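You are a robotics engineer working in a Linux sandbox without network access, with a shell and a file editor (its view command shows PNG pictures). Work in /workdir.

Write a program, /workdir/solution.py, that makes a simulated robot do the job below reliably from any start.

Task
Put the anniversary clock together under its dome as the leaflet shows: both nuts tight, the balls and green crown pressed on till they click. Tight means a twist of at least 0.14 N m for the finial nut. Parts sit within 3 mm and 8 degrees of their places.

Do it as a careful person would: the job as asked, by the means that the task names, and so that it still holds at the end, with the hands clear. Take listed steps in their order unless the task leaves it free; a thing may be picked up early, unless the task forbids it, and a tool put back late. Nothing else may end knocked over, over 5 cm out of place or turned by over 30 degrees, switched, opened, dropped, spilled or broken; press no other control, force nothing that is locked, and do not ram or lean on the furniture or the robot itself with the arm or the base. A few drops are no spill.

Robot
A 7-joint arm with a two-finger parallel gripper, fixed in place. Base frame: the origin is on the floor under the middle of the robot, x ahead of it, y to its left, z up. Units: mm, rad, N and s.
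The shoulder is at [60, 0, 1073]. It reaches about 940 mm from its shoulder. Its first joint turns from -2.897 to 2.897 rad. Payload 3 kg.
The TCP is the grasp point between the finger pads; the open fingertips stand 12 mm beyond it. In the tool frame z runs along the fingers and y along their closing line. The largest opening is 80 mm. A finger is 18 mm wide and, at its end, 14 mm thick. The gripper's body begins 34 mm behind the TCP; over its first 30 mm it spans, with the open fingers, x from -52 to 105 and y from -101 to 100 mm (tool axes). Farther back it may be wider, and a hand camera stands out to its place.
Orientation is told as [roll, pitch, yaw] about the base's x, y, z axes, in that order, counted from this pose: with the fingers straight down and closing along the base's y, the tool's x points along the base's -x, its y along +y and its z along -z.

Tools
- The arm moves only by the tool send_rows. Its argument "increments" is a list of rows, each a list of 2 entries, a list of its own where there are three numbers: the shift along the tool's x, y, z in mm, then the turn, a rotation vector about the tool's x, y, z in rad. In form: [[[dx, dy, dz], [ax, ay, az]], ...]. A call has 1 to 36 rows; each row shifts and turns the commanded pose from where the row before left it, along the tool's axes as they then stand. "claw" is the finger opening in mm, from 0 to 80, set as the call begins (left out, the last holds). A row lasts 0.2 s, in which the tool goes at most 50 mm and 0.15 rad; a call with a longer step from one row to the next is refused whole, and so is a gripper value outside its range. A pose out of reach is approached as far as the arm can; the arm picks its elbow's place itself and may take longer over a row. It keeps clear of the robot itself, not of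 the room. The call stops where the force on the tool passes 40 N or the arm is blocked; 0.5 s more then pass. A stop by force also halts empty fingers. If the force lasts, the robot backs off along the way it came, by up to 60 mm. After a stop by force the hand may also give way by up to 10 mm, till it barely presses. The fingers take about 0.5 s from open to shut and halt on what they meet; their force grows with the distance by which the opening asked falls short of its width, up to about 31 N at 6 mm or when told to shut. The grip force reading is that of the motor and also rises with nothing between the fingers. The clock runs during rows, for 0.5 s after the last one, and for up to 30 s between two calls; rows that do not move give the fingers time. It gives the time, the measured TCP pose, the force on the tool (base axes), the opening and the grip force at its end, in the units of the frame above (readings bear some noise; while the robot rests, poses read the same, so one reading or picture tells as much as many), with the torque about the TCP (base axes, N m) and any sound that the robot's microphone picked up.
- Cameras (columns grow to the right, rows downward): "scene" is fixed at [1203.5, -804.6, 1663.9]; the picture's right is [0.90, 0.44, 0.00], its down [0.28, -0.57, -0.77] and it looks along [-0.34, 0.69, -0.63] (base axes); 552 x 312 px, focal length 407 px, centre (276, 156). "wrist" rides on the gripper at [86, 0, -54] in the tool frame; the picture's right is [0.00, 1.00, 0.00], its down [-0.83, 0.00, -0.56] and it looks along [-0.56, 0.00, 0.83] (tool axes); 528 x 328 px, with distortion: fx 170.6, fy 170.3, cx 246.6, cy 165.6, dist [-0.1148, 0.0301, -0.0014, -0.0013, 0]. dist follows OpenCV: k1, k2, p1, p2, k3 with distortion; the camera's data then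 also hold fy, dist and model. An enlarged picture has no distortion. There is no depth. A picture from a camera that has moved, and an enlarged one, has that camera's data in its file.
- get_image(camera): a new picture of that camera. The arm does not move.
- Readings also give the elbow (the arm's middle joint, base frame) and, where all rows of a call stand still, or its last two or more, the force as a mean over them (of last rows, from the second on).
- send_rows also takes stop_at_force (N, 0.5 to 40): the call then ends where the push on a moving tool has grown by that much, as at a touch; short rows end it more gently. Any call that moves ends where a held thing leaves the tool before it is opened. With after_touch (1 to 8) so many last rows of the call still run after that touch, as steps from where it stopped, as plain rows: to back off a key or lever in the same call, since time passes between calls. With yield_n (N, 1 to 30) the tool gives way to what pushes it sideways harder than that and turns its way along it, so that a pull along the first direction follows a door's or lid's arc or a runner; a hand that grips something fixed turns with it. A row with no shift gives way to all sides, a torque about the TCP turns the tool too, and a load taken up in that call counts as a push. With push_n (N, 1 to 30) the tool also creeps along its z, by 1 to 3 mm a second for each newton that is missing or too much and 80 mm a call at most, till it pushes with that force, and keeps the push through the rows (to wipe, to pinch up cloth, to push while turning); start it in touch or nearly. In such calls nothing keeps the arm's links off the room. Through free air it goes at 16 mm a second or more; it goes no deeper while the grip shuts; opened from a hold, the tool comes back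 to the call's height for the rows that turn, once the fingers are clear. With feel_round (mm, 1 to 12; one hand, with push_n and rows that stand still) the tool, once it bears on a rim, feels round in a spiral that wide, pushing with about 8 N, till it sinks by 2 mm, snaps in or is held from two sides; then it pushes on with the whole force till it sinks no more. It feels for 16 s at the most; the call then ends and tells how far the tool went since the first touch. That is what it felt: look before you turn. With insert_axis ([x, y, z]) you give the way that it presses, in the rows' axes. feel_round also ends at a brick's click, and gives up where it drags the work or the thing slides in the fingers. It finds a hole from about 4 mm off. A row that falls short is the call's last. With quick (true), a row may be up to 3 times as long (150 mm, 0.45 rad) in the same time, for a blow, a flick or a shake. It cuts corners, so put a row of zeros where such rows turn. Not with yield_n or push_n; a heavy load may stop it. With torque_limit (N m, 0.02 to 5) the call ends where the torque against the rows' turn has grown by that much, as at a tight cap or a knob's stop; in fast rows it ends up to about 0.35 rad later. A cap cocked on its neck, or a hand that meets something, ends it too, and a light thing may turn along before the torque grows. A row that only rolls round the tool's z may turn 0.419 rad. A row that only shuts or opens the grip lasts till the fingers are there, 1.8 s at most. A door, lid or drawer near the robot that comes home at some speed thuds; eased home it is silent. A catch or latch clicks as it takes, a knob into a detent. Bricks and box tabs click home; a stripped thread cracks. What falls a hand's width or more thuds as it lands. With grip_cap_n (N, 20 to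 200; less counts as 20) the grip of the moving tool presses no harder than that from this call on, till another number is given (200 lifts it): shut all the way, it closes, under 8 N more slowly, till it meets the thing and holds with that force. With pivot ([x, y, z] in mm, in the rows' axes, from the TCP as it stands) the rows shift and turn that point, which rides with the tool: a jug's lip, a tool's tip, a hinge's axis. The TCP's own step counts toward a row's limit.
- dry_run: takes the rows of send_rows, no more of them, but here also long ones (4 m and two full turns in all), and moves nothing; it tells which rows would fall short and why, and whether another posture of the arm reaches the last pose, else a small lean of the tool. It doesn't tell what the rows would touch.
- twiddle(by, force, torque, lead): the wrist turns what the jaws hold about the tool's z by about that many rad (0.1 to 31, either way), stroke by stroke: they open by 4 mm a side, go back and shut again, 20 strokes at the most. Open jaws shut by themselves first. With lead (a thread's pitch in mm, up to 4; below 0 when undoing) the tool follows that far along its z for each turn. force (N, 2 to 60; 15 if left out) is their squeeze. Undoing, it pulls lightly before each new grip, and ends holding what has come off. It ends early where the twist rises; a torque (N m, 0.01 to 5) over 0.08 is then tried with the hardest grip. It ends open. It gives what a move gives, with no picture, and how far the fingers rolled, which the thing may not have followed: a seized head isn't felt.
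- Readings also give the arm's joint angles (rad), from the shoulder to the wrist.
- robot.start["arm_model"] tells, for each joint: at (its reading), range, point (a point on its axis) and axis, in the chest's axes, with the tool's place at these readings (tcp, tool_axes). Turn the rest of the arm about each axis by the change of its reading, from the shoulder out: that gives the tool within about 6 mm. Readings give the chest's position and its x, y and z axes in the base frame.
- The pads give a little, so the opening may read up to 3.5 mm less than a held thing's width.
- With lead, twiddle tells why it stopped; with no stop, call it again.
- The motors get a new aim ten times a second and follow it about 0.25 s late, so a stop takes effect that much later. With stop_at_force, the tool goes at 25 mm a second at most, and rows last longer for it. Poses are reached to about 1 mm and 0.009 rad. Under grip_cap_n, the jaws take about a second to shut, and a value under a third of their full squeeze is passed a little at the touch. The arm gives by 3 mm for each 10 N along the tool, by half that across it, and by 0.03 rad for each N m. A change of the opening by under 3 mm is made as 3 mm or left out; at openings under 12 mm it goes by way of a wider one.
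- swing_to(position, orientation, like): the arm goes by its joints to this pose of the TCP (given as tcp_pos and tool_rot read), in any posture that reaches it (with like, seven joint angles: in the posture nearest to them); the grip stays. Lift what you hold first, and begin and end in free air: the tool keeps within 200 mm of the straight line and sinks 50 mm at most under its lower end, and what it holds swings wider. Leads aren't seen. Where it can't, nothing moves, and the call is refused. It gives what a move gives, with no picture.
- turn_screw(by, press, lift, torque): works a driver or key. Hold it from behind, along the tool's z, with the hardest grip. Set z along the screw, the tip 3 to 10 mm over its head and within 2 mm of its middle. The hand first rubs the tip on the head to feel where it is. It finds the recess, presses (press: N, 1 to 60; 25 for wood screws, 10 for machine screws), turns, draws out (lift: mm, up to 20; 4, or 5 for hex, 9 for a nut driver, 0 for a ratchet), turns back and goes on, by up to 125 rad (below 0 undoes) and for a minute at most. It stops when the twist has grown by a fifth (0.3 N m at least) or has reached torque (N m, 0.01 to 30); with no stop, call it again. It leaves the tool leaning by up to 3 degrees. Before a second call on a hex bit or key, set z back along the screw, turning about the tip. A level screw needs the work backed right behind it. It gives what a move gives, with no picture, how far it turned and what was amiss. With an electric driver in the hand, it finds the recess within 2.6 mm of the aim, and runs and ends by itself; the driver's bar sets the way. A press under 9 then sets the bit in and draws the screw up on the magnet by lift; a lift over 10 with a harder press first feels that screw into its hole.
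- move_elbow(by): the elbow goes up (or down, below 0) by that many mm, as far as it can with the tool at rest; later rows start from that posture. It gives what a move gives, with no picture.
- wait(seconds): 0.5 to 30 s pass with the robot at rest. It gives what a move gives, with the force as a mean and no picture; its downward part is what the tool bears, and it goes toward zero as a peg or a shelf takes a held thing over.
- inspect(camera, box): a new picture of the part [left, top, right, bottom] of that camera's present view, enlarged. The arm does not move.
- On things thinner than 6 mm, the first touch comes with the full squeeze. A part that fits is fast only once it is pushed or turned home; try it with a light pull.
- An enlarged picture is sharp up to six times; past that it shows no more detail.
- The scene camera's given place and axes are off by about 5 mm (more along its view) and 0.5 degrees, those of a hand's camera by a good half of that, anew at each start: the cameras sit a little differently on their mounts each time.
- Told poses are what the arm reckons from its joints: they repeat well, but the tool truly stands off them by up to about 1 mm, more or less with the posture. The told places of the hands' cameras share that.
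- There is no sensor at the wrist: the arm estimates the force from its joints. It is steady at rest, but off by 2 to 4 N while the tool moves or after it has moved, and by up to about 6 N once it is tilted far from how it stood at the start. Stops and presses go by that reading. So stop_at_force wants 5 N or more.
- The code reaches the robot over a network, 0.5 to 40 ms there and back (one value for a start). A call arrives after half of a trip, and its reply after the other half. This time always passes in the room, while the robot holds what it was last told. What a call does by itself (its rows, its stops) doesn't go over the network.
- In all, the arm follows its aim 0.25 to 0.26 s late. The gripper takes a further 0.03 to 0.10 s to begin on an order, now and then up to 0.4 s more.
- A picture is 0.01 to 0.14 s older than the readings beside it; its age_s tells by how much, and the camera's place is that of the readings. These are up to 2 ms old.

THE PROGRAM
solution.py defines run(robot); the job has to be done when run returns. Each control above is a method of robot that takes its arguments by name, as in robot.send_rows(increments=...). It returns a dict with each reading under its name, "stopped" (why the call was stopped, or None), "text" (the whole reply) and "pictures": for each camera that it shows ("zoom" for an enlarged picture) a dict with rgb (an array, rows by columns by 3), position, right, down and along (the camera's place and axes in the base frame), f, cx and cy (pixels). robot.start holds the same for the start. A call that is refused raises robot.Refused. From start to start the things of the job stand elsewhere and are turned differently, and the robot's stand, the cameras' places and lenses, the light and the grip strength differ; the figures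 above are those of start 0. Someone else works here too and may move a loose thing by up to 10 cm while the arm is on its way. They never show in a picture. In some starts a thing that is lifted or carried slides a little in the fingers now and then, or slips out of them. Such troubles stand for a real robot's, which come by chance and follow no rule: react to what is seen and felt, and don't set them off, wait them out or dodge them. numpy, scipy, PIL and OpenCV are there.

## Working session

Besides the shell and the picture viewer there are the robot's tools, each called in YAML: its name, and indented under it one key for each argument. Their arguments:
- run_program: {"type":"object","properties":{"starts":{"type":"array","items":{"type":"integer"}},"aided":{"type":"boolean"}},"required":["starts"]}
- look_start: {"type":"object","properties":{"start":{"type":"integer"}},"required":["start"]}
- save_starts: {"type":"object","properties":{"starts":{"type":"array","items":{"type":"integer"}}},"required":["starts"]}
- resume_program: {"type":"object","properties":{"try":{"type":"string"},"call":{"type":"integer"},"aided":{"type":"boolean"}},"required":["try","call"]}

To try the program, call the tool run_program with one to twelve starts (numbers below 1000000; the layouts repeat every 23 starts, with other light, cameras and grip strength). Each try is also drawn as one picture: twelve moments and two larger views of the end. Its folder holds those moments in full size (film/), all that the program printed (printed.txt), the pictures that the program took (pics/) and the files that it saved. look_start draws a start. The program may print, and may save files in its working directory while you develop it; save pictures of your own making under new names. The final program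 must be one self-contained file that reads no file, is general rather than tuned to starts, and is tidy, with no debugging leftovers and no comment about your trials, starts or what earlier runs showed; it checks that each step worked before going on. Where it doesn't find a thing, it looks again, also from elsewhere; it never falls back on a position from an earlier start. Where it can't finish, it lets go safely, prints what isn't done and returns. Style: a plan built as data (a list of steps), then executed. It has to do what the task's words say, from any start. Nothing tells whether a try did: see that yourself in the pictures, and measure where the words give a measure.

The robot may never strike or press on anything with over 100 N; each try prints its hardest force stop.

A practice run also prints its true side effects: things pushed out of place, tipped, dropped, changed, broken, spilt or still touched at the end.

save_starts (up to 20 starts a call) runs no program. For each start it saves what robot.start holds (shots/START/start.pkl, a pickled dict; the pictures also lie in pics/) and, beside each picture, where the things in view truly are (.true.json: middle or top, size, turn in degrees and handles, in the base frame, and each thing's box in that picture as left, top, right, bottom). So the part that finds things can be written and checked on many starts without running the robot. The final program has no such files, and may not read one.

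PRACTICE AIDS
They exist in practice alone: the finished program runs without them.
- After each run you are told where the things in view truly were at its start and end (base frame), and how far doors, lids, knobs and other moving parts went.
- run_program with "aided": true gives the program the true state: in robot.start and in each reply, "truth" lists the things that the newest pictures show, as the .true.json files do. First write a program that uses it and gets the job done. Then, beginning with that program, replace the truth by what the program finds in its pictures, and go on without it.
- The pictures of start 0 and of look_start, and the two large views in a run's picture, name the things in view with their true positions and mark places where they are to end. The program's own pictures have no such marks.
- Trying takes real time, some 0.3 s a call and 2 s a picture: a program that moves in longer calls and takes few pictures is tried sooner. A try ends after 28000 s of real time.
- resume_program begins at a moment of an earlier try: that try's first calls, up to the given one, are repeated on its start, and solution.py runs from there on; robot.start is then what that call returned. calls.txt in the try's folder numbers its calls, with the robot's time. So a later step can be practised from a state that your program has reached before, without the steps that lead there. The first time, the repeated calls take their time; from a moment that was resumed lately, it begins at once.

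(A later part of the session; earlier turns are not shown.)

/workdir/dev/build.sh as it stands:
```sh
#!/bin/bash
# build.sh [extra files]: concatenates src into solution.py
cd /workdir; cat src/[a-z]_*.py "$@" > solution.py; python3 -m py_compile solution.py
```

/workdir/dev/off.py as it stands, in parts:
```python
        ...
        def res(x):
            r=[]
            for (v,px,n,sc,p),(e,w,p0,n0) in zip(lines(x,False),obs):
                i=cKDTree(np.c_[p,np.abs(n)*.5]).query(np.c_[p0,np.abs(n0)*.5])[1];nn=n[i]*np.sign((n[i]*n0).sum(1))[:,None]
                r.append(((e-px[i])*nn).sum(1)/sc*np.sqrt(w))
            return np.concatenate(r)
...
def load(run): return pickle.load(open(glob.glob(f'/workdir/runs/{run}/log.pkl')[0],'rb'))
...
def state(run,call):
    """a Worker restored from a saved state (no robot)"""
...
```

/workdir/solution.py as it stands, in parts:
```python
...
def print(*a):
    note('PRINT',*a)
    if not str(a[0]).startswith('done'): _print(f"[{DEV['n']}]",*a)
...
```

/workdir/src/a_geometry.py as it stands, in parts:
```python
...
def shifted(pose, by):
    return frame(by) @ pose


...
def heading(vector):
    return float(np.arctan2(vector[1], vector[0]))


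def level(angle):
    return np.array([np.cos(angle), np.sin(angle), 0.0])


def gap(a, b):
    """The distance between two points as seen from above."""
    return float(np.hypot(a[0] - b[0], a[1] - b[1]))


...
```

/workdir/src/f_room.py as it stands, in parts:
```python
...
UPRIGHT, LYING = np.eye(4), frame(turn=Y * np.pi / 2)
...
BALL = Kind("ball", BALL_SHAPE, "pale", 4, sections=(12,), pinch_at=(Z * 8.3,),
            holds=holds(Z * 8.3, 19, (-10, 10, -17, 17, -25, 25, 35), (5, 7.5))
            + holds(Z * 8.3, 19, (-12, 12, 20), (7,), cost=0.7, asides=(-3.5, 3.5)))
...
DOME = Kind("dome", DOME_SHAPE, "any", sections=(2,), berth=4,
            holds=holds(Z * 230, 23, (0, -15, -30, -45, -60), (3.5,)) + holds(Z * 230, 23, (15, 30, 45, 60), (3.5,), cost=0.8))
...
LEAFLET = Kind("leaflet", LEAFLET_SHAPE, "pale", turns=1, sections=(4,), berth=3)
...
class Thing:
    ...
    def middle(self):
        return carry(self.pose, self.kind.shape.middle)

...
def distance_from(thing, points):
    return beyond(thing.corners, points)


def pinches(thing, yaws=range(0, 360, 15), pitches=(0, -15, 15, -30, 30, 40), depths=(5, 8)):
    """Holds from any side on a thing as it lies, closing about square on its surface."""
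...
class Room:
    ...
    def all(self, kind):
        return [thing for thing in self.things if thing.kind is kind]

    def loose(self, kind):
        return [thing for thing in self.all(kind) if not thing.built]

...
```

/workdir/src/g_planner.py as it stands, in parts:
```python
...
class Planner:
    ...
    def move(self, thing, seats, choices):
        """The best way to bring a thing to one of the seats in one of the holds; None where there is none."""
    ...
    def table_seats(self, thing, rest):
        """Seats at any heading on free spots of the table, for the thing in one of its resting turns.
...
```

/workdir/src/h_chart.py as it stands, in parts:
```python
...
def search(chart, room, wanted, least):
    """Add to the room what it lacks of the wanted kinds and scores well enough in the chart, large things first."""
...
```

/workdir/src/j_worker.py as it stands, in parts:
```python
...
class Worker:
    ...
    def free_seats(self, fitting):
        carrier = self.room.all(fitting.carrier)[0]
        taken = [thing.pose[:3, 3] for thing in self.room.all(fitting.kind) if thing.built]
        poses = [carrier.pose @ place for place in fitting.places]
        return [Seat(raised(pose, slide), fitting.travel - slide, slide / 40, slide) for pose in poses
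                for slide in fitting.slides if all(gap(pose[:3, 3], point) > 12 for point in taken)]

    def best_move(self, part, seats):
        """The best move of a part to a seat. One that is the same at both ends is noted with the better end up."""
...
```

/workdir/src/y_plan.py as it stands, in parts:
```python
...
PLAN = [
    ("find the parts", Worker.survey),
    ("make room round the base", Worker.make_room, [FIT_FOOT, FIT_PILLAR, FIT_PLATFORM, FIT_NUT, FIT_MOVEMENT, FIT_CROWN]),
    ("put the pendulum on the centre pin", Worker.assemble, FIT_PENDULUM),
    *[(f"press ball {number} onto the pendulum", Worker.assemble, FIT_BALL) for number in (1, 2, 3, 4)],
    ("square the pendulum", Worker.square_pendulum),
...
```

```bash
cd /workdir && dev/build.sh && python3 - <<'EOF'
import ast,re,collections
src=open('solution.py').read();t=ast.parse(src)
names=set()
for n in ast.walk(t):
    if isinstance(n,(ast.FunctionDef,ast.ClassDef)): names.add(n.name)
for n in t.body:
    if isinstance(n,ast.Assign):
        for x in ast.walk(n):
            if isinstance(x,ast.Name) and isinstance(x.ctx,ast.Store): names.add(x.id)
    if isinstance(n,(ast.Import,ast.ImportFrom)):
        for a in n.names: names.add(a.asname or a.name)
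for k in sorted(names):
    if len(re.findall(r'\b'+k+r'\b',src))<2: print('unused',k)
attrs=collections.Counter(n.attr for n in ast.walk(t) if isinstance(n,ast.Attribute) and isinstance(n.ctx,ast.Load))
for n in ast.walk(t):
    if isinstance(n,ast.Attribute) and isinstance(n.ctx,ast.Store) and not attrs[n.attr]: print('attr never read',n.attr)
for f in ast.walk(t):
    if isinstance(f,ast.FunctionDef):
        used={x.id for x in ast.walk(f) if isinstance(x,ast.Name) and isinstance(x.ctx,ast.Load)}
        for a in f.args.args:
            if a.arg not in used and a.arg not in('self','_'): print('arg unused',f.name,a.arg)
        for x in ast.walk(f):
            if isinstance(x,ast.Name) and isinstance(x.ctx,ast.Store) and x.id not in used and x.id!='_': print('var unused',f.name,x.id)
print(max(len(l) for l in src.split('\n')),len(src.split('\n')))
EOF
cat src/a_geometry.py
```

```text
arg unused lines eye
arg unused lines eye
134 2451
import copy
import functools
import itertools
from dataclasses import dataclass, field, replace

import cv2
import numpy as np
from scipy.linalg import block_diag
from scipy.spatial.distance import cdist
from scipy.spatial.transform import Rotation

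# ---------------------------------------------------------------------------
# Poses (4 x 4 matrices; mm and rad)
# ---------------------------------------------------------------------------

X, Y, Z = np.eye(3)
HAND_DOWN = np.diag([-1.0, 1.0, -1.0])


def frame(position=(0, 0, 0), turn=(0, 0, 0)):
    """A pose from a position and a rotation vector or matrix."""
    turn = np.array(turn, float)
    pose = np.eye(4)
    pose[:3, :3] = turn if turn.ndim == 2 else cv2.Rodrigues(turn)[0]
    pose[:3, 3] = position
    return pose


def inverse(pose):
    return frame(-pose[:3, :3].T @ pose[:3, 3], pose[:3, :3].T)


def carry(pose, points):
    return np.asarray(points, float) @ pose[:3, :3].T + pose[:3, 3]


def shifted(pose, by):
    return frame(by) @ pose


def backed(pose, by):
    return pose @ frame(-Z * by)


def raised(pose, by):
    return shifted(pose, Z * by)


def hand_at(position, yaw, pitch=0.0):
    """A tool pose; with no pitch the fingers point down and the camera looks toward yaw."""
    return frame(position, Z * yaw) @ frame(turn=Y * pitch) @ frame(turn=HAND_DOWN)


def turned(pose, turn, about=None):
    """The pose turned about a point (its own origin unless told), in base axes."""
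    about = pose[:3, 3] if about is None else np.asarray(about, float)
    return frame(about, turn) @ frame(-about) @ pose


def turn_between(start, end):
    """The rotation vector, in base axes, from one pose to another."""
    return Rotation.from_matrix(end[:3, :3] @ start[:3, :3].T).as_rotvec()


def unit(vectors):
    vectors = np.asarray(vectors, float)
    return vectors / np.maximum(np.linalg.norm(vectors, axis=-1, keepdims=True), 1e-9)


def angle_between(a, b):
    return float(np.arccos(np.clip(unit(a) @ unit(b), -1, 1)))


def heading(vector):
    return float(np.arctan2(vector[1], vector[0]))


def level(angle):
    return np.array([np.cos(angle), np.sin(angle), 0.0])


def gap(a, b):
    """The distance between two points as seen from above."""
    return float(np.hypot(a[0] - b[0], a[1] - b[1]))


def grid(*axes):
    return np.stack(np.meshgrid(*axes, indexing="ij"), -1).reshape(-1, len(axes))


def flat_grid(reach, step, first=X, second=Y):
    steps = np.arange(-reach, reach + step / 2, step)
    return grid(steps, steps) @ np.array([first, second])


def circle(radius, count=24, centre=(0, 0), start=0.0, end=2 * np.pi):
    angles = np.linspace(start, end, count, endpoint=end - start < 6.28)
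    return np.c_[np.cos(angles), np.sin(angles)] * radius + centre


def rectangle(half_x, half_y, centre=(0, 0)):
    return np.array([(1, -1), (1, 1), (-1, 1), (-1, -1)]) * (half_x, half_y) + centre


# ---------------------------------------------------------------------------
# Solids. Each tells how far a point is outside it, and which lines an eye sees.
# ---------------------------------------------------------------------------

def dots_along(starts, ends, step):
    """Points spread along straight lines, with the lines' directions."""
    starts, ends = np.reshape(starts, (-1, 3)), np.reshape(ends, (-1, 3))
    counts = np.maximum(np.round(np.linalg.norm(ends - starts, axis=1) / step), 1).astype(int)
    line = np.repeat(np.arange(len(counts)), counts)
    share = (np.arange(len(line)) - (np.cumsum(counts) - counts)[line] + 0.5) / counts[line]
    return starts[line] + (ends - starts)[line] * share[:, None], unit(ends - starts)[line]


def dots_round(radius, height, step):
    ring = circle(1.0, max(12, int(2 * np.pi * radius / step)))
    return np.c_[ring * radius, np.full(len(ring), height)], np.c_[-ring[:, 1], ring[:, 0], np.zeros(len(ring))]


def joined(lines):
    lines = list(lines)
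    return tuple(np.concatenate(column) for column in zip(*lines)) if lines else (np.zeros((0, 3)),) * 2


class Lathe:
    """A turned solid: (radius, height) corners from the bottom up, and further visible rings."""

    def __init__(self, profile, at=None, rings=(), smooth=()):
        self.profile = np.array(profile, float)
        self.at = np.eye(4) if at is None else at
        self.rings = [corner for index, corner in enumerate(profile) if index not in smooth] + list(rings)

    def outside(self, points):
        radii, heights = self.profile.T
        across = np.hypot(points[..., 0], points[..., 1]) - np.interp(points[..., 2], heights, radii)
        return np.maximum(across, np.maximum(heights[0] - points[..., 2], points[..., 2] - heights[-1]))

    def lines(self, eye, step):
        found = [dots_round(radius, height, step) for radius, height in self.rings]
        for (r0, z0), (r1, z1) in zip(self.profile, self.profile[1:]):
            if z1 - z0 > 0.5:
                cosine = (r0 + (r1 - r0) * (eye[2] - z0) / (z1 - z0)) / max(np.hypot(eye[0], eye[1]), 1e-6)
                for side in (-1, 1) if abs(cosine) < 1 else ():
                    out = level(heading(eye) + side * np.arccos(cosine))
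                    found.append(dots_along(out * r0 + Z * z0, out * r1 + Z * z1, step))
        return joined(found)

    def hull(self):
        return np.concatenate([np.c_[circle(radius), np.full(24, height)] for radius, height in self.profile])


class Sphere:
    def __init__(self, radius, at=None):
        self.radius = radius
        self.at = np.eye(4) if at is None else at

    def outside(self, points):
        return np.linalg.norm(points, axis=-1) - self.radius

    def lines(self, eye, step):
        sine = self.radius / np.linalg.norm(eye)
        points, ways = dots_round(self.radius * np.sqrt(1 - sine ** 2), self.radius * sine, step)
        facing = frame(turn=unit(np.cross(Z, eye)) * angle_between(Z, eye))
        return carry(facing, points), carry(facing, ways)

    def hull(self):
        return np.concatenate([np.c_[circle(np.cos(up), 12), np.full(12, np.sin(up))]
                               for up in np.linspace(-1.5, 1.5, 7)]) * self.radius


class Prism:
    """A convex outline (counterclockwise) drawn out between two heights."""

    def __init__(self, outline, bottom, top, at=None):
        self.outline, self.bottom, self.top = np.array(outline, float), bottom, top
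        self.at = np.eye(4) if at is None else at
        sides = np.roll(self.outline, -1, 0) - self.outline
        self.normals = unit(np.c_[sides[:, 1], -sides[:, 0]])
        self.offsets = (self.normals * self.outline).sum(1)

    def outside(self, points):
        across = (self.normals @ points.reshape(-1, 3)[:, :2].T - self.offsets[:, None]).max(0).reshape(points.shape[:-1])
        return np.maximum(across, np.maximum(self.bottom - points[..., 2], points[..., 2] - self.top))

    def lines(self, eye, step):
        low, high = np.split(self.hull(), 2)
        facing = self.normals @ eye[:2] > self.offsets
        upright = (facing != np.roll(facing, 1)) | ((self.normals * np.roll(self.normals, 1, 0)).sum(1) < 0.6)
        return dots_along(np.r_[low, high, low[upright]],
                          np.r_[np.roll(low, -1, 0), np.roll(high, -1, 0), high[upright]], step)

    def hull(self):
        return np.concatenate([np.c_[self.outline, np.full(len(self.outline), height)]
                               for height in (self.bottom, self.top)])


class Rings:
    """Visible circles that bound no solid of their own, such as the mouths of holes."""

    def __init__(self, rings, at=None):
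        self.rings = rings
        self.at = np.eye(4) if at is None else at

    def lines(self, eye, step):
        return joined(dots_round(radius, height, step) for radius, height in self.rings)


class Horizon:
    """The line along which a mirror ball shows the edge of the table that it lies on."""

    def __init__(self, ball):
        self.radius, self.at = ball.radius, ball.at

    def lines(self, eye, step):
        ways = circle(1.0, int(4 * self.radius / step)) @ np.array([X, Y]) - 0.03 * Z
        points = self.radius * unit(ways + unit(eye - self.radius * unit(ways + unit(eye))))
        return points, unit(np.roll(points, -1, 0) - np.roll(points, 1, 0))


class Strokes:
    """Visible straight lines, each given by its two ends."""

    def __init__(self, ends):
        self.ends, self.at = np.array(ends, float), np.eye(4)

    def lines(self, eye, step):
        return dots_along(self.ends[:, 0], self.ends[:, 1], step)


class Shape:
    """A rigid set of solids; step is the spacing of the points on its lines. through: marks that show through it."""

    def __init__(self, solids, marks=(), step=1.0, marks_only=False, through=()):
        self.solids, self.marks, self.step, self.through = list(solids), list(marks), step, through
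        self.drawn = self.marks if marks_only else self.solids + self.marks
        self.inward = [inverse(solid.at) for solid in self.solids]
        self.boxes = [(solid.hull().min(0), solid.hull().max(0)) for solid in self.solids]
        self.hulls = [carry(solid.at, solid.hull()) for solid in self.solids]
        corners = np.concatenate(self.hulls)
        self.low, self.high = corners.min(0), corners.max(0)
        self.middle = (self.low + self.high) / 2
        self.radius = float(np.linalg.norm(corners - self.middle, axis=1).max())

    def outside(self, pose, points, within=30.0):
        """How far the points lie outside the shape at this pose; far ones only count as far."""
        local = carry(inverse(pose), points)
        beyond = np.maximum(self.low - local, local - self.high)
        result = np.maximum(np.maximum(beyond[..., 0], beyond[..., 1]), beyond[..., 2])
        near = result < within
        if near.any():
            result[near] = np.min([solid.outside(carry(inward, local[near]))
                                   for solid, inward in zip(self.solids, self.inward)], axis=0)
        return result

    def skin(self):
        """Points spread over the surface."""
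        spacing, here = 2 * self.step, np.eye(4)
        axes = [np.arange(low - spacing / 3, high + spacing, spacing) for low, high in zip(self.low, self.high)]
        points = np.stack(np.meshgrid(*axes), -1).reshape(-1, 3)
        points = points[np.abs(self.outside(here, points)) < 0.55 * spacing]
        slopes = unit(np.stack([self.outside(here, points + 0.1 * axis) - self.outside(here, points - 0.1 * axis)
                                for axis in np.eye(3)], 1))
        points = points - slopes * self.outside(here, points)[:, None]
        return np.r_[points[np.abs(self.outside(here, points)) < 0.3], np.concatenate(self.hulls)]

    def lines(self, pose, eye, pieces):
        found = []
        for piece in pieces:
            place = pose @ piece.at
            points, ways = piece.lines(carry(inverse(place), eye), self.step)
            found.append((carry(place, points), ways @ place[:3, :3].T))
        return joined(found)

    def hides(self, pose, points, eye, margin=-0.15):
        """Which of the points the shape at this pose hides from the eye."""
        hidden = np.zeros(len(points), bool)
        ways, middle = unit(eye - points), carry(pose, self.middle)
        along = np.maximum(((middle - points) * ways).sum(1, keepdims=True), 0)
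        if not (np.linalg.norm(points + ways * along - middle, axis=1) < self.radius + margin).any():
            return hidden
        for solid, inward, box in zip(self.solids, self.inward, self.boxes):
            inward = inward @ inverse(pose)
            starts, slopes = carry(inward, points), ways @ inward[:3, :3].T + 1e-9
            first, second = (((corner + side * margin - starts) / slopes).T for corner, side in zip(box, (-1, 1)))
            near = np.minimum(first, second).max(0).clip(0.5)
            far = np.minimum(np.maximum(first, second).min(0), np.linalg.norm(eye - points, axis=1))
            hit = np.flatnonzero((far > near) & ~hidden)
            if len(hit):
                depths = near[hit, None] + (far - near)[hit, None] * np.linspace(0.03, 0.97, 14)
                hidden[hit] = (solid.outside(starts[hit, None] + slopes[hit, None] * depths[..., None]) < margin).any(1)
        return hidden


def placed(pieces, pose):
    """Copies of solids or marks, moved to a pose."""
    copies = [copy.copy(piece) for piece in pieces]
    for piece in copies:
        piece.at = pose @ piece.at
    return copies


def resting(shape, turn, floor=0.0):
    """The shape so turned, with its middle over the origin and its lowest point on the floor."""
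    pose = turn @ frame(-shape.middle)
    return raised(pose, floor - carry(pose, np.concatenate(shape.hulls))[:, 2].min())
```

```bash
cd /workdir && cat src/e_camera.py src/h_chart.py
```

```text
# ---------------------------------------------------------------------------
# The hand's camera
# ---------------------------------------------------------------------------

class Camera:
    """Takes pictures from the hand, and learns how the camera truly sits on its mount."""

    SMALLEST_BOX = 88

    def __init__(self, robot, arm):
        self.robot, self.arm = robot, arm
        self.lens = View(robot.start["pictures"]["wrist"])
        self.mounts = [inverse(arm.pose) @ self.lens.told]
        self.error = np.eye(4)
        self.finger_sightings = []

    @property
    def mount(self):
        """The camera's told pose in the tool's frame, as a mean over all readings."""
        mounts = np.array(self.mounts)
        return frame(mounts[:, :3, 3].mean(0), Rotation.from_matrix(mounts[:, :3, :3]).mean().as_matrix())

    def tool_in(self, view):
        return view.told @ inverse(self.mount)

    def take(self, box=None):
        """The whole picture, or a box of it enlarged."""
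        if box is None:
            picture = self.robot.get_image(camera="wrist")["pictures"]["wrist"]
        else:
            picture = self.robot.inspect(camera="wrist", box=[int(edge) for edge in box])["pictures"]["zoom"]
        view = View(picture, self.error)
        if box is None:
            self.mounts.append(inverse(self.arm.pose) @ view.told)
        tool = self.tool_in(view)
        view.screens = [(PALM, tool)] + [(finger, tool @ frame(Y * side * self.arm.opening / 2))
                                         for side, finger in FINGERS.items()]
        return view

    def pixels_from(self, tool, points):
        self.lens.pose = tool @ self.mount @ self.error
        return self.lens.project(points)

    def aimed_at(self, points, border=8):
        """An enlarged picture of the part of the view that holds these points."""
        pixels = np.clip(self.pixels_from(self.arm.pose, points), 0, self.lens.size)
        low, high = pixels.min(0) - border, pixels.max(0) + border
        form = self.lens.size / self.lens.size[0]
        size = np.minimum(form * max(((high - low) / form).max(), self.SMALLEST_BOX), self.lens.size)
        corner = np.clip((low + high - size) / 2, 0, self.lens.size - size)
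        return self.take([*corner, *(corner + size)])

    def sight_fingers(self):
        """Picture the empty fingers as they now stand."""
        for side, finger in FINGER_LINES.items():
            place = frame(Y * side * self.arm.opening / 2)
            view = self.aimed_at(carry(self.arm.pose @ place, finger.hulls[0]), 20)
            view.screens = []
            self.finger_sightings.append((view, finger, self.tool_in(view) @ place))

    def find_fingers(self):
        """A first value for the mount's error: the shift that lays the fingers' lines on their edges."""
        shifts = grid(*[np.arange(-7, 7.1, 0.5)] * 2, np.arange(-9, 9.1, 0.75))
        support = sum(edge_support(finger, pose, [view], -shifts @ view.pose[:3, :3].T, 0.3)
                      for view, finger, pose in self.finger_sightings)
        self.error = self.error @ frame(shifts[np.argmax(support)])

    def calibrate(self, base_pose=np.eye(4), base_views=()):
        """Fit the mount's error, and with it the base's pose, to the edges of the fingers and the base."""
        freedom = np.array([2, 2, 2, 0.004, 0.004, 0.004, 5, 5, 5, 0.05])
        gone = np.r_[np.zeros(3), turn_between(np.eye(4), self.error), np.zeros(4)] / freedom
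        for reach in np.repeat((1.0, 0.5, 0.25), 3):
            equations = []
            for view, shape, pose in self.finger_sightings + [(view, BASE_SHAPE, base_pose) for view in base_views]:
                view.pose, loose = view.told @ self.error, shape is BASE_SHAPE
                rows, misses, weights = edge_equations(view, shape, pose, own_outline(view, shape, pose),
                                                       reach * (2 if loose else 1), view.eye, 100)
                spin = rows[:, 5] + np.cross(view.eye - pose[:3, 3], rows[:, :3])[:, 2]
                rows = np.c_[-rows @ np.kron(np.eye(2), view.pose[:3, :3]), loose * np.c_[rows[:, :3], spin]]
                equations.append((rows * freedom, misses, weights))
            step = damped_step(*joined(equations), gone)
            gone, step = gone + step, step * freedom
            self.error = self.error @ frame(step[:3], step[3:6])
            base_pose = shifted(turned(base_pose, Z * step[9]), step[6:9])
        return base_pose


# ---------------------------------------------------------------------------
# Finding things on the table by their colours
# ---------------------------------------------------------------------------

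# Each colour's tones (light, warm, green) beside the table's, and their spread.
COLOURS = {"table": ((-0.1, 0.0, 0.0), (0.3, 0.06, 0.04)),
           "pale": ((0.3, 0.27, 0.03), (0.5, 0.12, 0.04)),
           "wood": ((0.3, 0.69, 0.12), (0.25, 0.13, 0.04)),
           "brass": ((-0.3, 1.05, 0.3), (0.4, 0.3, 0.12)),
           "green": ((-0.5, 0.15, 0.37), (0.4, 0.24, 0.12))}
FARTHEST = 1040.0


def table_tones(views):
    tones = np.concatenate([view.tones[::8, ::8].reshape(-1, 3) for view in views])
    return np.median(tones[tones[:, 1] < np.percentile(tones[:, 1], 15) + 0.1], axis=0)


def colour_shares(view, reference):
    """For each colour, how likely each pixel is to show it. Shiny parts may mirror other colours."""
    tones = view.softened(1.0) - reference.astype(np.float32)
    likely = {name: (1 + (((tones - np.float32(mean)) / np.float32(spread)) ** 2).sum(2) / 4) ** -3.5 / np.prod(spread)
              for name, (mean, spread) in COLOURS.items()}
    total = sum(likely.values())
    shares = {name: np.float32(value / total) for name, value in likely.items()}
    ground = shares["table"] + shares["wood"]
    for name in ("brass", "green"):
        shares[name] = 0.6 * shares[name] + 0.4 * (1 - ground)
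    return dict(shares, any=1 - shares["table"], ground=ground)


class Chart:
    """Level maps, at any height, of the colours that some enlarged pictures show round a point of the table."""

    CELL = 3.0

    def __init__(self, views, reference, table):
        self.views, self.shares = views, [colour_shares(view, reference) for view in views]
        self.clear = [np.ones(view.rgb.shape[:2], np.float32) for view in views]
        self.covered, seen = set(), []
        for view, shares, clear in zip(views, self.shares, self.clear):
            for shape, pose in view.screens:
                self.blank(view, clear, shape, pose)
            seen.append(view.on_plane(8 * np.argwhere((shares["table"] * clear)[::8, ::8].T > 0.7), table))
        low, high = np.percentile(np.concatenate(seen), (0.2, 99.8), axis=0).clip(-1200, 1200)
        self.origin = np.array([low[0] - 30, low[1] - 30, table])
        self.size = tuple(int((span + 60) / self.CELL) for span in (high - low)[:2])

    @staticmethod
    def blank(view, clear, shape, pose):
        for hull in shape.hulls:
            corners = cv2.convexHull(np.int32(np.clip(view.project(carry(pose, hull)), -2e4, 2e4)))
            cv2.fillConvexPoly(clear, corners, 0.0)
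            cv2.polylines(clear, [corners], True, 0.0, 5)

    def cover(self, things):
        """Leave known things out of the maps, but for those that others may show on or through."""
        for thing in things:
            if thing not in self.covered and thing.kind not in (BOARD, REST, DOME):
                self.covered.add(thing)
                for view, clear in zip(self.views, self.clear):
                    view.screens.append((thing.kind.shape, thing.pose))
                    self.blank(view, clear, thing.kind.shape, thing.pose)

    def layer(self, colour, height):
        """For each cell at this height, the share of the pictures in which it has the colour."""
        total = np.zeros((*self.size[::-1], 2), np.float32)
        for view, shares, clear in zip(self.views, self.shares, self.clear):
            corners = view.on_plane(grid([0, view.size[0]], [0, view.size[1]]), self.origin[2] + height)
            corners = np.clip((corners - self.origin)[:, :2] / self.CELL, 0, self.size).astype(int)
            (left, top), (right, bottom) = corners.min(0), corners.max(0)
            if right > left and bottom > top:
                lens = np.array([[view.focal[0], 0, view.centre[0]], [0, view.focal[1], view.centre[1]], [0, 0, 1]])
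                first = self.origin + (left * self.CELL, top * self.CELL, height)
                mapping = lens @ view.pose[:3, :3].T @ np.c_[X * self.CELL, Y * self.CELL, first - view.eye]
                total[top:bottom, left:right] += cv2.warpPerspective(
                    cv2.merge([shares[colour] * clear, clear]), mapping, (int(right - left), int(bottom - top)),
                    flags=cv2.INTER_LINEAR | cv2.WARP_INVERSE_MAP)
        return total[..., 0] / np.maximum(total[..., 1], 0.5)

    def bare_points(self):
        """Points of the table that are bare for some way round."""
        bare = cv2.erode(np.uint8(self.layer("table", 0) > 0.45), np.ones((25, 25)), borderValue=0)
        return self.origin + np.argwhere(bare[::10, ::10].T) @ np.array([X, Y]) * 10 * self.CELL

    def stencil(self, kind, pose, height):
        """Weights for the cells in the shape's section at this height, and for those in a band round it."""
        cells = int(kind.shape.radius / self.CELL) + 5
        steps = np.arange(-cells, cells + 1) * self.CELL
        points = grid(steps, steps, [height])
        if kind is DOME:
            outside = np.abs(np.hypot(*points.T[:2]) - DOME_SHAPE.high[0] + 1) - 2
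        elif kind is LEAFLET:
            along, behind, _ = carry(inverse(pose), points).T
            outside = np.where(behind < 15, np.maximum(np.abs(along) - LEAFLET_SHAPE.high[0], -behind), np.inf)
        else:
            outside = kind.shape.outside(pose, points)
        return [np.float32(zone / max(zone.sum(), 1)).reshape(len(steps), -1).T
                for zone in (outside < 0, (outside > 3) & (outside < 10))]

    def sites(self, kind, boards):
        """The likeliest places for things of this kind, each as how well its colour fits and the poses worth a try."""
        colours = kind.colour, "ground" if kind.holds and kind.colour != "any" else "table"
        cells = grid(*[np.arange(size) * self.CELL for size in self.size], [BOARD_TOP / 2]) + self.origin
        on_board = np.zeros(self.size[::-1], bool)
        for board in boards:
            on_board |= (BOARD_SHAPE.outside(board.pose, cells, 0) < 0).reshape(self.size).T

        @functools.cache
        def layer(colour, height):
            low = self.layer(colour, height)
            return np.where(on_board, self.layer(colour, height + BOARD_TOP), low) if boards else low

        choices, maps = [], []
        for rest in kind.rests:
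            for poses in yaw_groups(kind, rest):
                pose = poses[len(poses) // 2]
                top = Thing(kind, pose).corners[:, 2].max()
                heights = kind.sections or ([8] if top < 25 else [3, round(0.5 * top), round(0.9 * top)])
                maps.append(sum(cv2.filter2D(layer(colour, height), -1, weights, borderType=cv2.BORDER_CONSTANT)
                                for height in heights
                                for colour, weights in zip(colours, self.stencil(kind, pose, height))) / len(heights) - 1)
                choices.append(poses)
        maps = np.array(maps)
        best, found = maps.max(0), []
        while len(found) < kind.count + 4 and best.max() > 0.55 * (found[kind.count - 1][0] if len(found) >= kind.count else 0.1):
            row, column = np.unravel_index(np.argmax(best), best.shape)
            place = self.origin + np.array([column, row, 0]) * self.CELL
            fits = maps[:, max(row - 1, 0):row + 2, max(column - 1, 0):column + 2].max((1, 2))
            found.append((best[row, column], [shifted(pose, place) for poses, fit in zip(choices, fits)
                                              if fit > 0.8 * fits.max() for pose in poses]))
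            cv2.circle(best, (int(column), int(row)), int(max(0.8 * kind.shape.radius, 15) / self.CELL), -1.0, -1)
        return found

    def views_of(self, thing):
        """The pictures that show most of a thing, and how many whole pictures of it they come to."""
        points = carry(thing.pose, thing.kind.shape.skin[::7])
        shares = np.array([(view.shows(view.project(points)) * sample(clear, view.project(points))).mean()
                           for view, clear in zip(self.views, self.clear)])
        order = np.argsort(-shares * [view.scale(thing.middle) ** 0.3 for view in self.views])
        order = order[(np.cumsum(shares[order]) < 3.2) & (shares[order] > 0.3 * shares.max())]
        return [self.views[index] for index in order], shares[order].sum()


def yaw_groups(kind, rest):
    """A resting thing's poses at all its different headings, in groups that look much alike from afar."""
    turns = kind.turns if rest is UPRIGHT else 1
    if turns == ROUND:
        return [[resting(kind.shape, rest)]]
    reach = np.linalg.norm(Thing(kind, resting(kind.shape, rest)).corners[:, :2], axis=1).max()
    groups = int(np.clip(reach / 2, 12, 60) / turns + 0.5)
    steps = groups * int(np.ceil(2 * np.pi * max(reach, 15) / (5 * turns * groups)))
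    return np.reshape([resting(kind.shape, frame(turn=Z * 2 * np.pi * k / (turns * steps)) @ rest)
                       for k in range(steps)], (groups, -1, 4, 4))


def props_under(part, things):
    """The board or the rest, where the part may lie on it."""
    return [prop for prop in things if prop.kind in (BOARD, REST) and part.kind.pinch_at
            and distance_from(prop, [part.middle])[0] < part.kind.shape.radius + 3]


def identify(kind, poses, views, props):
    """The pose, near one of the given ones or on a prop above it, that suits the edges best, and how well."""
    shape = kind.shape
    loose = 1.0 * (bool(props) and kind is PLATFORM)
    lifts = np.arange(0, 20, 3.0) if loose else [0] + [BOARD_TOP for prop in props if prop.kind is BOARD]
    shifts = np.concatenate([flat_grid(6 + 0.15 * min(shape.radius, 50), 1.5) + Z * lift for lift in lifts])
    support = np.array([edge_support(shape, pose, views, shifts, 1.0) for pose in poses])
    tries = []
    for row in np.argsort(-support.max(1))[:3]:
        pose = shifted(poses[row], shifts[np.argmax(support[row])])
        spin = 0.1 * (kind.turns < ROUND or pose[2, 2] < 0.9)
        tries.append(refine(shape, pose, views, [3, 3, 4 * loose, 0.2 * loose, 0.2 * loose, spin],
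                            reaches=(4.0, 2.0, 1.0, 0.6)[1 - int(loose or kind is LEAFLET):], worth=25)[0])
    return max(((edge_support(shape, pose, views)[0], pose) for pose in tries), key=lambda pair: pair[0])


def candidates(chart, kind, room):
    """Things of this kind that the chart may show, each with a score from its colour and its edges."""
    found = []
    for fit, poses in chart.sites(kind, room.all(BOARD)):
        guess = Thing(kind, poses[0])
        views, sightings = chart.views_of(guess)
        support, pose = identify(kind, poses, views, props_under(guess, room.standing()))
        thing = Thing(kind, pose, doubt=GLIMPSED)
        mistakes = sum(other.kind is kind and gap(other.middle, thing.middle) < 6 for other in room.mistaken)
        if not kind.holds or gap(thing.middle, (0, 0)) < FARTHEST:
            found.append((support * min(sightings, 2) / 2 + fit - 0.3 * mistakes, thing))
    return found


def overlap(first, second):
    """Whether two things would stand in one another."""
    small, large = sorted((first, second), key=lambda thing: thing.kind.shape.radius)
    if gap(small.middle, large.middle) < 12 and not {small.kind, large.kind} & {BOARD, REST}:
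        return True
    return (large.kind.shape.outside(large.pose, carry(small.pose, small.kind.shape.skin)) < -1).mean() > 0.15


SEARCH_ROUNDS = ((LEAFLET, BASE, BOARD, DOME), (REST, MOVEMENT), (PLATFORM, PENDULUM, PILLAR), (CROWN, NUT, FOOT, BALL))


def search(chart, room, wanted, least):
    """Add to the room what it lacks of the wanted kinds and scores well enough in the chart, large things first."""
    for kinds in SEARCH_ROUNDS:
        chart.cover(room.standing())
        found = [entry for kind in room.missing(kinds) if kind in wanted for entry in candidates(chart, kind, room)]
        for score, thing in sorted(found, key=lambda entry: -entry[0]):
            if score > least and room.missing([thing.kind]) and not any(overlap(thing, other) for other in room.standing()):
                room.things.append(thing)
```

```bash
cd /workdir && cat > dev/margins.py <<'EOF'
exec(open('/workdir/dev/off.py').read())
rng=np.random.default_rng(0)
done=set()
for d in sorted(glob.glob('/workdir/runs/04*/states.pkl'),reverse=True):
    run=d.split('/')[-2];lay=int(run.split('start')[1])%23
    SS=pickle.load(open(d,'rb'))
    if lay in done or not any(S['tag'].startswith('set the dome') for S in SS.values()): continue
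    done.add(lay);tags=set()
    for call,S in SS.items():
        step=[p for p in PLAN if p[0]==S['tag']]
        if S['tag'] in tags or not step or step[0][1] is not Worker.assemble or S['held'] is not None or re.search(r' [234] ',S['tag']): continue
        tags.add(S['tag']);fit=step[0][2];w=state(run,call)
        for part in w.room.loose(fit.kind):
            far=gap(part.middle,w.arm.joints.shoulder);L=w.room.all(LEAFLET)
            if not(far>760 or part.kind is DOME or L and distance_from(L[0],[part.middle])[0]<120): continue
            p0=part.pose.copy();res=[]
            for t in w.room.things: t.doubt=min(t.doubt,0.5)
            for k in range(4):
                part.pose=shifted(p0,level(k*np.pi/2+heading(part.middle))*3)
                seats=w.free_seats(fit) if fit.kind is not BALL else w.planner.table_seats(part,UPRIGHT)
                m=w.best_move(part,seats);r='d'
                if m is None:
                    rest=min(part.kind.rests,key=lambda turn:abs(turn[2,2]-part.pose[2,2]));seats=w.planner.table_seats(part,rest)
                    m=w.planner.move(part,seats,part.kind.holds+pinches(part));r='a'
                    if m is None:
                        m=w.planner.move(part,seats,pinches(part,range(0,360,5),range(-50,51,5),(7.5,10)));r='F' if m else 'NONE'
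                res.append(r+(f'{m.cost:.1f}' if m else ''))
            part.pose=p0
            print(lay,run,call,part.kind.name,part.middle.round(),round(far),res,flush=True)
print('layouts',sorted(done))
EOF
OMP_NUM_THREADS=1 nohup python3 dev/margins.py > /tmp/margins.txt 2>&1 &
dev/build.sh dev/z_dev.py
```

```text
(no output)
```

run_program:
  starts: [113,92,102,93,96,99]
  aided: true

```text
start 113: the program ran to its end; ended at 1354 s after 779 calls; force stops 0; side effects: none; picture: runs/050_start113/film.png
truly, at the start (base frame, mm): clock base middle [506.0, 107.0, 801.0], turned 28.0 degrees; pendulum middle [566.0, 309.0, 769.0], turned -24.0 degrees; pillar foot middle [453.0, 378.0, 746.0], turned 53.0 degrees; clock pillar middle [650.0, 320.0, 771.0], turned -7.0 degrees; pillar foot middle [638.0, 447.0, 746.0], turned -145.0 degrees; clock pillar middle [607.0, 366.0, 771.0], turned -55.0 degrees; clock platform middle [819.0, 210.0, 747.0], turned -75.0 degrees; clock movement middle [744.0, 107.0, 781.0], turned 78.0 degrees; glass dome middle [896.0, -141.0, 860.0], turned -48.0 degrees; pendulum ball middle [462.0, 456.0, 749.0], turned 27.0 degrees; pendulum ball middle [662.0, 192.0, 749.0], turned -39.0 degrees; pendulum ball middle [651.0, 258.0, 749.0], turned -33.0 degrees; finial nut middle [905.0, 247.0, 749.0], turned -148.0 degrees; finial nut middle [859.0, 92.0, 749.0], turned -133.0 degrees; clock crown middle [349.0, 550.0, 748.0], turned 90.0 degrees; clock parts board middle [382.0, 325.0, 749.0], turned -45.0 degrees
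truly, at the end (base frame, mm): clock base middle [506.0, 108.0, 801.0], turned 28.0 degrees; pendulum middle [506.0, 107.0, 804.0], turned 25.0 degrees; pillar foot middle [548.0, 130.0, 777.0], turned 20.0 degrees; clock pillar middle [463.0, 86.0, 814.0], turned -25.0 degrees; pillar foot middle [463.0, 86.0, 777.0], turned -176.0 degrees; clock pillar middle [548.0, 130.0, 814.0], turned -73.0 degrees; clock platform middle [506.0, 108.0, 852.0], turned -152.0 degrees; clock movement middle [506.0, 107.0, 891.0], turned 28.0 degrees; glass dome middle [504.0, 107.0, 882.0], turned 146.0 degrees; pendulum ball middle [482.0, 96.0, 789.0], turned 99.0 degrees; pendulum ball middle [529.0, 119.0, 789.0], turned 32.0 degrees; pendulum ball middle [517.0, 84.0, 789.0], turned -66.0 degrees; finial nut middle [463.0, 85.0, 865.0], turned -85.0 degrees; finial nut middle [548.0, 130.0, 865.0], turned 65.0 degrees; clock crown middle [506.0, 108.0, 940.0], turned -61.0 degrees; platform rest middle [679.0, -14.0, 749.0], turned -45.0 degrees
calls 779 pics 252 real 1500s cpu 121s mem 457

start 92: the program ran to its end; ended at 1989 s after 1782 calls; force stops 0; side effects: ac crown on the floor; picture: runs/050_start92/film.png
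truly, at the start (base frame, mm): clock base middle [721.0, 271.0, 801.0], turned 122.0 degrees; pendulum middle [677.0, 453.0, 769.0], turned 3.0 degrees; pillar foot middle [508.0, 337.0, 757.0], turned -94.0 degrees; clock pillar middle [716.0, 73.0, 771.0], turned 119.0 degrees; pillar foot middle [418.0, 231.0, 746.0], turned 28.0 degrees; clock pillar middle [560.0, 345.0, 771.0], turned 138.0 degrees; clock platform middle [909.0, -204.0, 747.0], turned 10.0 degrees; clock movement middle [638.0, 118.0, 781.0], turned 69.0 degrees; glass dome middle [897.0, 148.0, 860.0], turned -161.0 degrees; pendulum ball middle [391.0, 497.0, 749.0], turned -166.0 degrees; pendulum ball middle [403.0, 276.0, 749.0], turned -1.0 degrees; pendulum ball middle [504.0, 151.0, 749.0], turned 106.0 degrees; finial nut middle [554.0, 184.0, 749.0], turned 8.0 degrees; finial nut middle [788.0, 74.0, 749.0], turned 129.0 degrees; clock crown middle [626.0, 361.0, 748.0], turned -22.0 degrees; clock parts board middle [453.0, 325.0, 749.0], turned -45.0 degrees
truly, at the end (base frame, mm): clock base middle [721.0, 270.0, 801.0], turned 120.0 degrees; pendulum middle [721.0, 270.0, 804.0], turned 120.0 degrees; pillar foot middle [745.0, 228.0, 777.0], turned -109.0 degrees; clock pillar middle [697.0, 311.0, 814.0], turned 138.0 degrees; pillar foot middle [697.0, 311.0, 777.0], turned 38.0 degrees; clock pillar middle [745.0, 228.0, 814.0], turned 124.0 degrees; clock platform middle [721.0, 269.0, 852.0], turned 120.0 degrees; clock movement middle [721.0, 270.0, 891.0], turned 120.0 degrees; glass dome middle [259.0, 498.0, 860.0], turned 67.0 degrees; pendulum ball middle [699.0, 257.0, 789.0], turned 165.0 degrees; pendulum ball middle [734.0, 247.0, 789.0], turned 36.0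 degrees; finial nut middle [745.0, 228.0, 865.0], turned -141.0 degrees
[889] trouble (press the crown onto the movement): the fingers did not get hold of the crown
[927] trouble (press the crown onto the movement): the fingers did not get hold of the crown
[942] trouble (press the crown onto the movement): the crown is not where it was
[1035] trouble (press the crown onto the movement): the crown can't be found
[1128] trouble (press the crown onto the movement): the crown can't be found
[1221] trouble (press the crown onto the movement): the crown can't be found
[1314] trouble (press the crown onto the movement): the crown can't be found
[1407] trouble (press the crown onto the movement): the crown can't be found
[1500] trouble (press the crown onto the movement): the crown can't be found
[1593] trouble (press the crown onto the movement): the crown can't be found
[1686] trouble (press the crown onto the movement): the crown can't be found
[1779] trouble (press the crown onto the movement): the crown can't be found
[1782] not done: press the crown onto the movement; set the dome over the clock; look the clock over; stand clear
calls 1782 pics 946 real 2131s cpu 192s mem 566

start 102: the program ran to its end; ended at 1971 s after 1634 calls; force stops 0; side effects: none; picture: runs/050_start102/film.png
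truly, at the start (base frame, mm): clock base middle [480.0, 524.0, 801.0], turned -132.0 degrees; pendulum middle [260.0, 817.0, 769.0], turned 55.0 degrees; pillar foot middle [399.0, 623.0, 746.0], turned -178.0 degrees; clock pillar middle [300.0, 441.0, 771.0], turned 124.0 degrees; pillar foot middle [470.0, 700.0, 746.0], turned 95.0 degrees; clock pillar middle [47.0, 647.0, 771.0], turned -131.0 degrees; clock platform middle [596.0, 249.0, 751.0], turned 142.0 degrees; clock movement middle [411.0, 780.0, 781.0], turned 36.0 degrees; glass dome middle [799.0, 373.0, 860.0], turned 26.0 degrees; pendulum ball middle [17.0, 725.0, 749.0], turned -75.0 degrees; pendulum ball middle [95.0, 624.0, 749.0], turned -96.0 degrees; pendulum ball middle [285.0, 490.0, 749.0], turned 114.0 degrees; pendulum ball middle [164.0, 764.0, 760.0], turned -128.0 degrees; finial nut middle [468.0, 322.0, 749.0], turned -69.0 degrees; finial nut middle [392.0, 347.0, 749.0], turned 53.0 degrees; clock crown middle [333.0, 653.0, 748.0], turned -135.0 degrees
truly, at the end (base frame, mm): clock base middle [476.0, 519.0, 801.0], turned -134.0 degrees; pendulum middle [476.0, 519.0, 804.0], turned 136.0 degrees; clock pillar middle [510.0, 554.0, 814.0], turned 112.0 degrees; clock pillar middle [444.0, 485.0, 814.0], turned -176.0 degrees; clock platform middle [477.0, 519.0, 852.0], turned -134.0 degrees; clock movement middle [338.0, 828.0, 770.0], turned -77.0 degrees; glass dome middle [799.0, 373.0, 860.0], turned 26.0 degrees; pendulum ball middle [457.0, 537.0, 789.0], turned 173.0 degrees; finial nut middle [443.0, 485.0, 865.0], turned 93.0 degrees; finial nut middle [510.0, 554.0, 865.0], turned 135.0 degrees; clock crown middle [333.0, 653.0, 748.0], turned -135.0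 degrees
[545] trouble (screw nut 1 tight): the nut is not tight
[682] trouble (stand the movement on the platform): the arm was stopped on its way (the held thing left the tool; the commanded pose is now the measured one)
[734] trouble (stand the movement on the platform): the movement is not where it was
[787] trouble (stand the movement on the platform): the movement is not where it was
[840] trouble (stand the movement on the platform): the movement is not where it was
[938] trouble (stand the movement on the platform): the movement can't be found
[1051] trouble (stand the movement on the platform): the movement is not where it was
[1149] trouble (stand the movement on the platform): the movement can't be found
[1248] trouble (stand the movement on the platform): the movement can't be found
[1335] trouble (stand the movement on the platform): the movement is not where it was
[1435] trouble (stand the movement on the platform): the movement can't be found
[1533] trouble (stand the movement on the platform): the movement can't be found
[1631] trouble (stand the movement on the platform): the movement can't be found
[1634] not done: stand the movement on the platform; press the crown onto the movement; set the dome over the clock; look the clock over; stand clear
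calls 1634 pics 965 real 2418s cpu 320s mem 566

start 93: the program ran to its end; ended at 1407 s after 818 calls; force stops 0; side effects: none; picture: runs/050_start93/film.png
truly, at the start (base frame, mm): clock base middle [300.0, 490.0, 801.0], turned 0.0 degrees; pendulum middle [298.0, 643.0, 769.0], turned 52.0 degrees; pillar foot middle [128.0, 571.0, 746.0], turned -110.0 degrees; clock pillar middle [273.0, 285.0, 771.0], turned 61.0 degrees; pillar foot middle [141.0, 525.0, 746.0], turned 33.0 degrees; clock pillar middle [138.0, 609.0, 771.0], turned 91.0 degrees; clock platform middle [499.0, 412.0, 751.0], turned 152.0 degrees; clock movement middle [213.0, 340.0, 781.0], turned -156.0 degrees; glass dome middle [555.0, 614.0, 860.0], turned 78.0 degrees; pendulum ball middle [-9.0, 636.0, 749.0], turned -115.0 degrees; pendulum ball middle [94.0, 396.0, 760.0], turned 114.0 degrees; pendulum ball middle [124.0, 300.0, 749.0], turned -108.0 degrees; pendulum ball middle [39.0, 509.0, 749.0], turned -28.0 degrees; finial nut middle [423.0, 630.0, 749.0], turned -176.0 degrees; finial nut middle [526.0, 496.0, 749.0], turned -15.0 degrees; clock crown middle [211.0, 684.0, 748.0], turned 128.0 degrees
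truly, at the end (base frame, mm): clock base middle [299.0, 490.0, 801.0], turned 0.0 degrees; pendulum middle [299.0, 490.0, 804.0], turned 180.0 degrees; clock pillar middle [347.0, 490.0, 814.0], turned 62.0 degrees; clock platform middle [299.0, 490.0, 852.0], turned -180.0 degrees; clock movement middle [299.0, 491.0, 891.0], turned -180.0 degrees; glass dome middle [299.0, 490.0, 882.0], turned 94.0 degrees; pendulum ball middle [299.0, 464.0, 789.0], turned -67.0 degrees; finial nut middle [251.0, 490.0, 865.0], turned 94.0 degrees; finial nut middle [347.0, 490.0, 865.0], turned -27.0 degrees; clock crown middle [299.0, 491.0, 940.0], turned -56.0 degrees
calls 818 pics 258 real 1549s cpu 135s mem 505

start 96: the program ran to its end; ended at 1524 s after 911 calls; force stops 0; side effects: none; picture: runs/050_start96/film.png
truly, at the start (base frame, mm): clock base middle [550.0, 413.0, 801.0], turned -48.0 degrees; pendulum middle [473.0, 721.0, 769.0], turned -125.0 degrees; pillar foot middle [433.0, 564.0, 746.0], turned -129.0 degrees; clock pillar middle [184.0, 596.0, 771.0], turned 174.0 degrees; pillar foot middle [446.0, 507.0, 746.0], turned -17.0 degrees; clock pillar middle [146.0, 553.0, 771.0], turned 115.0 degrees; clock platform middle [667.0, 173.0, 765.0], turned -119.0 degrees; clock movement middle [406.0, 352.0, 781.0], turned 48.0 degrees; glass dome middle [909.0, 278.0, 860.0], turned 72.0 degrees; pendulum ball middle [367.0, 378.0, 749.0], turned -41.0 degrees; pendulum ball middle [301.0, 421.0, 749.0], turned 26.0 degrees; pendulum ball middle [592.0, 603.0, 749.0], turned -70.0 degrees; pendulum ball middle [281.0, 472.0, 749.0], turned -83.0 degrees; finial nut middle [456.0, 317.0, 749.0], turned 41.0 degrees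; finial nut middle [506.0, 284.0, 749.0], turned -104.0 degrees; clock crown middle [637.0, 556.0, 748.0], turned 38.0 degrees
truly, at the end (base frame, mm): clock base middle [554.0, 426.0, 801.0], turned -54.0 degrees; pendulum middle [554.0, 426.0, 804.0], turned 37.0 degrees; clock pillar middle [526.0, 464.0, 814.0], turned 135.0 degrees; clock pillar middle [582.0, 386.0, 814.0], turned 58.0 degrees; clock platform middle [554.0, 425.0, 852.0], turned -55.0 degrees; clock movement middle [554.0, 426.0, 891.0], turned 125.0 degrees; glass dome middle [555.0, 425.0, 882.0], turned -177.0 degrees; pendulum ball middle [570.0, 405.0, 789.0], turned 12.0 degrees; finial nut middle [526.0, 464.0, 865.0], turned 85.0 degrees; finial nut middle [582.0, 387.0, 865.0], turned -72.0 degrees; clock crown middle [553.0, 425.0, 940.0], turned 173.0 degrees; platform rest middle [629.0, 174.0, 749.0], turned -16.0 degrees
[679] trouble (screw nut 1 tight): the nut is not tight
calls 911 pics 312 real 1722s cpu 147s mem 455

start 99: the program ran to its end; ended at 1808 s after 1043 calls; force stops 0; side effects: none; picture: runs/050_start99/film.png
truly, at the start (base frame, mm): clock base middle [491.0, 624.0, 801.0], turned -138.0 degrees; pendulum middle [377.0, 516.0, 769.0], turned -127.0 degrees; pillar foot middle [315.0, 799.0, 746.0], turned 104.0 degrees; clock pillar middle [324.0, 628.0, 771.0], turned 18.0 degrees; pillar foot middle [367.0, 689.0, 746.0], turned 120.0 degrees; clock pillar middle [338.0, 354.0, 771.0], turned 65.0 degrees; clock platform middle [609.0, 190.0, 747.0], turned -120.0 degrees; clock movement middle [651.0, 537.0, 781.0], turned -83.0 degrees; glass dome middle [724.0, 426.0, 860.0], turned -130.0 degrees; pendulum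 ball middle [241.0, 736.0, 749.0], turned 143.0 degrees; pendulum ball middle [146.0, 553.0, 749.0], turned 147.0 degrees; pendulum ball middle [207.0, 763.0, 749.0], turned -119.0 degrees; pendulum ball middle [8.0, 756.0, 749.0], turned 41.0 degrees; finial nut middle [542.0, 484.0, 749.0], turned -36.0 degrees; finial nut middle [326.0, 439.0, 749.0], turned -151.0 degrees; clock crown middle [245.0, 534.0, 748.0], turned -80.0 degrees
truly, at the end (base frame, mm): clock base middle [492.0, 612.0, 801.0], turned -137.0 degrees; clock pillar middle [457.0, 579.0, 814.0], turned 1.0 degrees; clock platform middle [493.0, 612.0, 852.0], turned -138.0 degrees; clock movement middle [492.0, 612.0, 891.0], turned -138.0 degrees; glass dome middle [493.0, 613.0, 882.0], turned -103.0 degrees; finial nut middle [457.0, 580.0, 865.0], turned 133.0 degrees; finial nut middle [527.0, 645.0, 865.0], turned 156.0 degrees; clock crown middle [493.0, 612.0, 940.0], turned -76.0 degrees; platform rest middle [467.0, 340.0, 749.0], turned -45.0 degrees
[64] trouble (make room round the base): the movement slipped out of the fingers
[471] trouble (press ball 3 onto the pendulum): the ball did not go on
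calls 1043 pics 303 real 1846s cpu 143s mem 442
```

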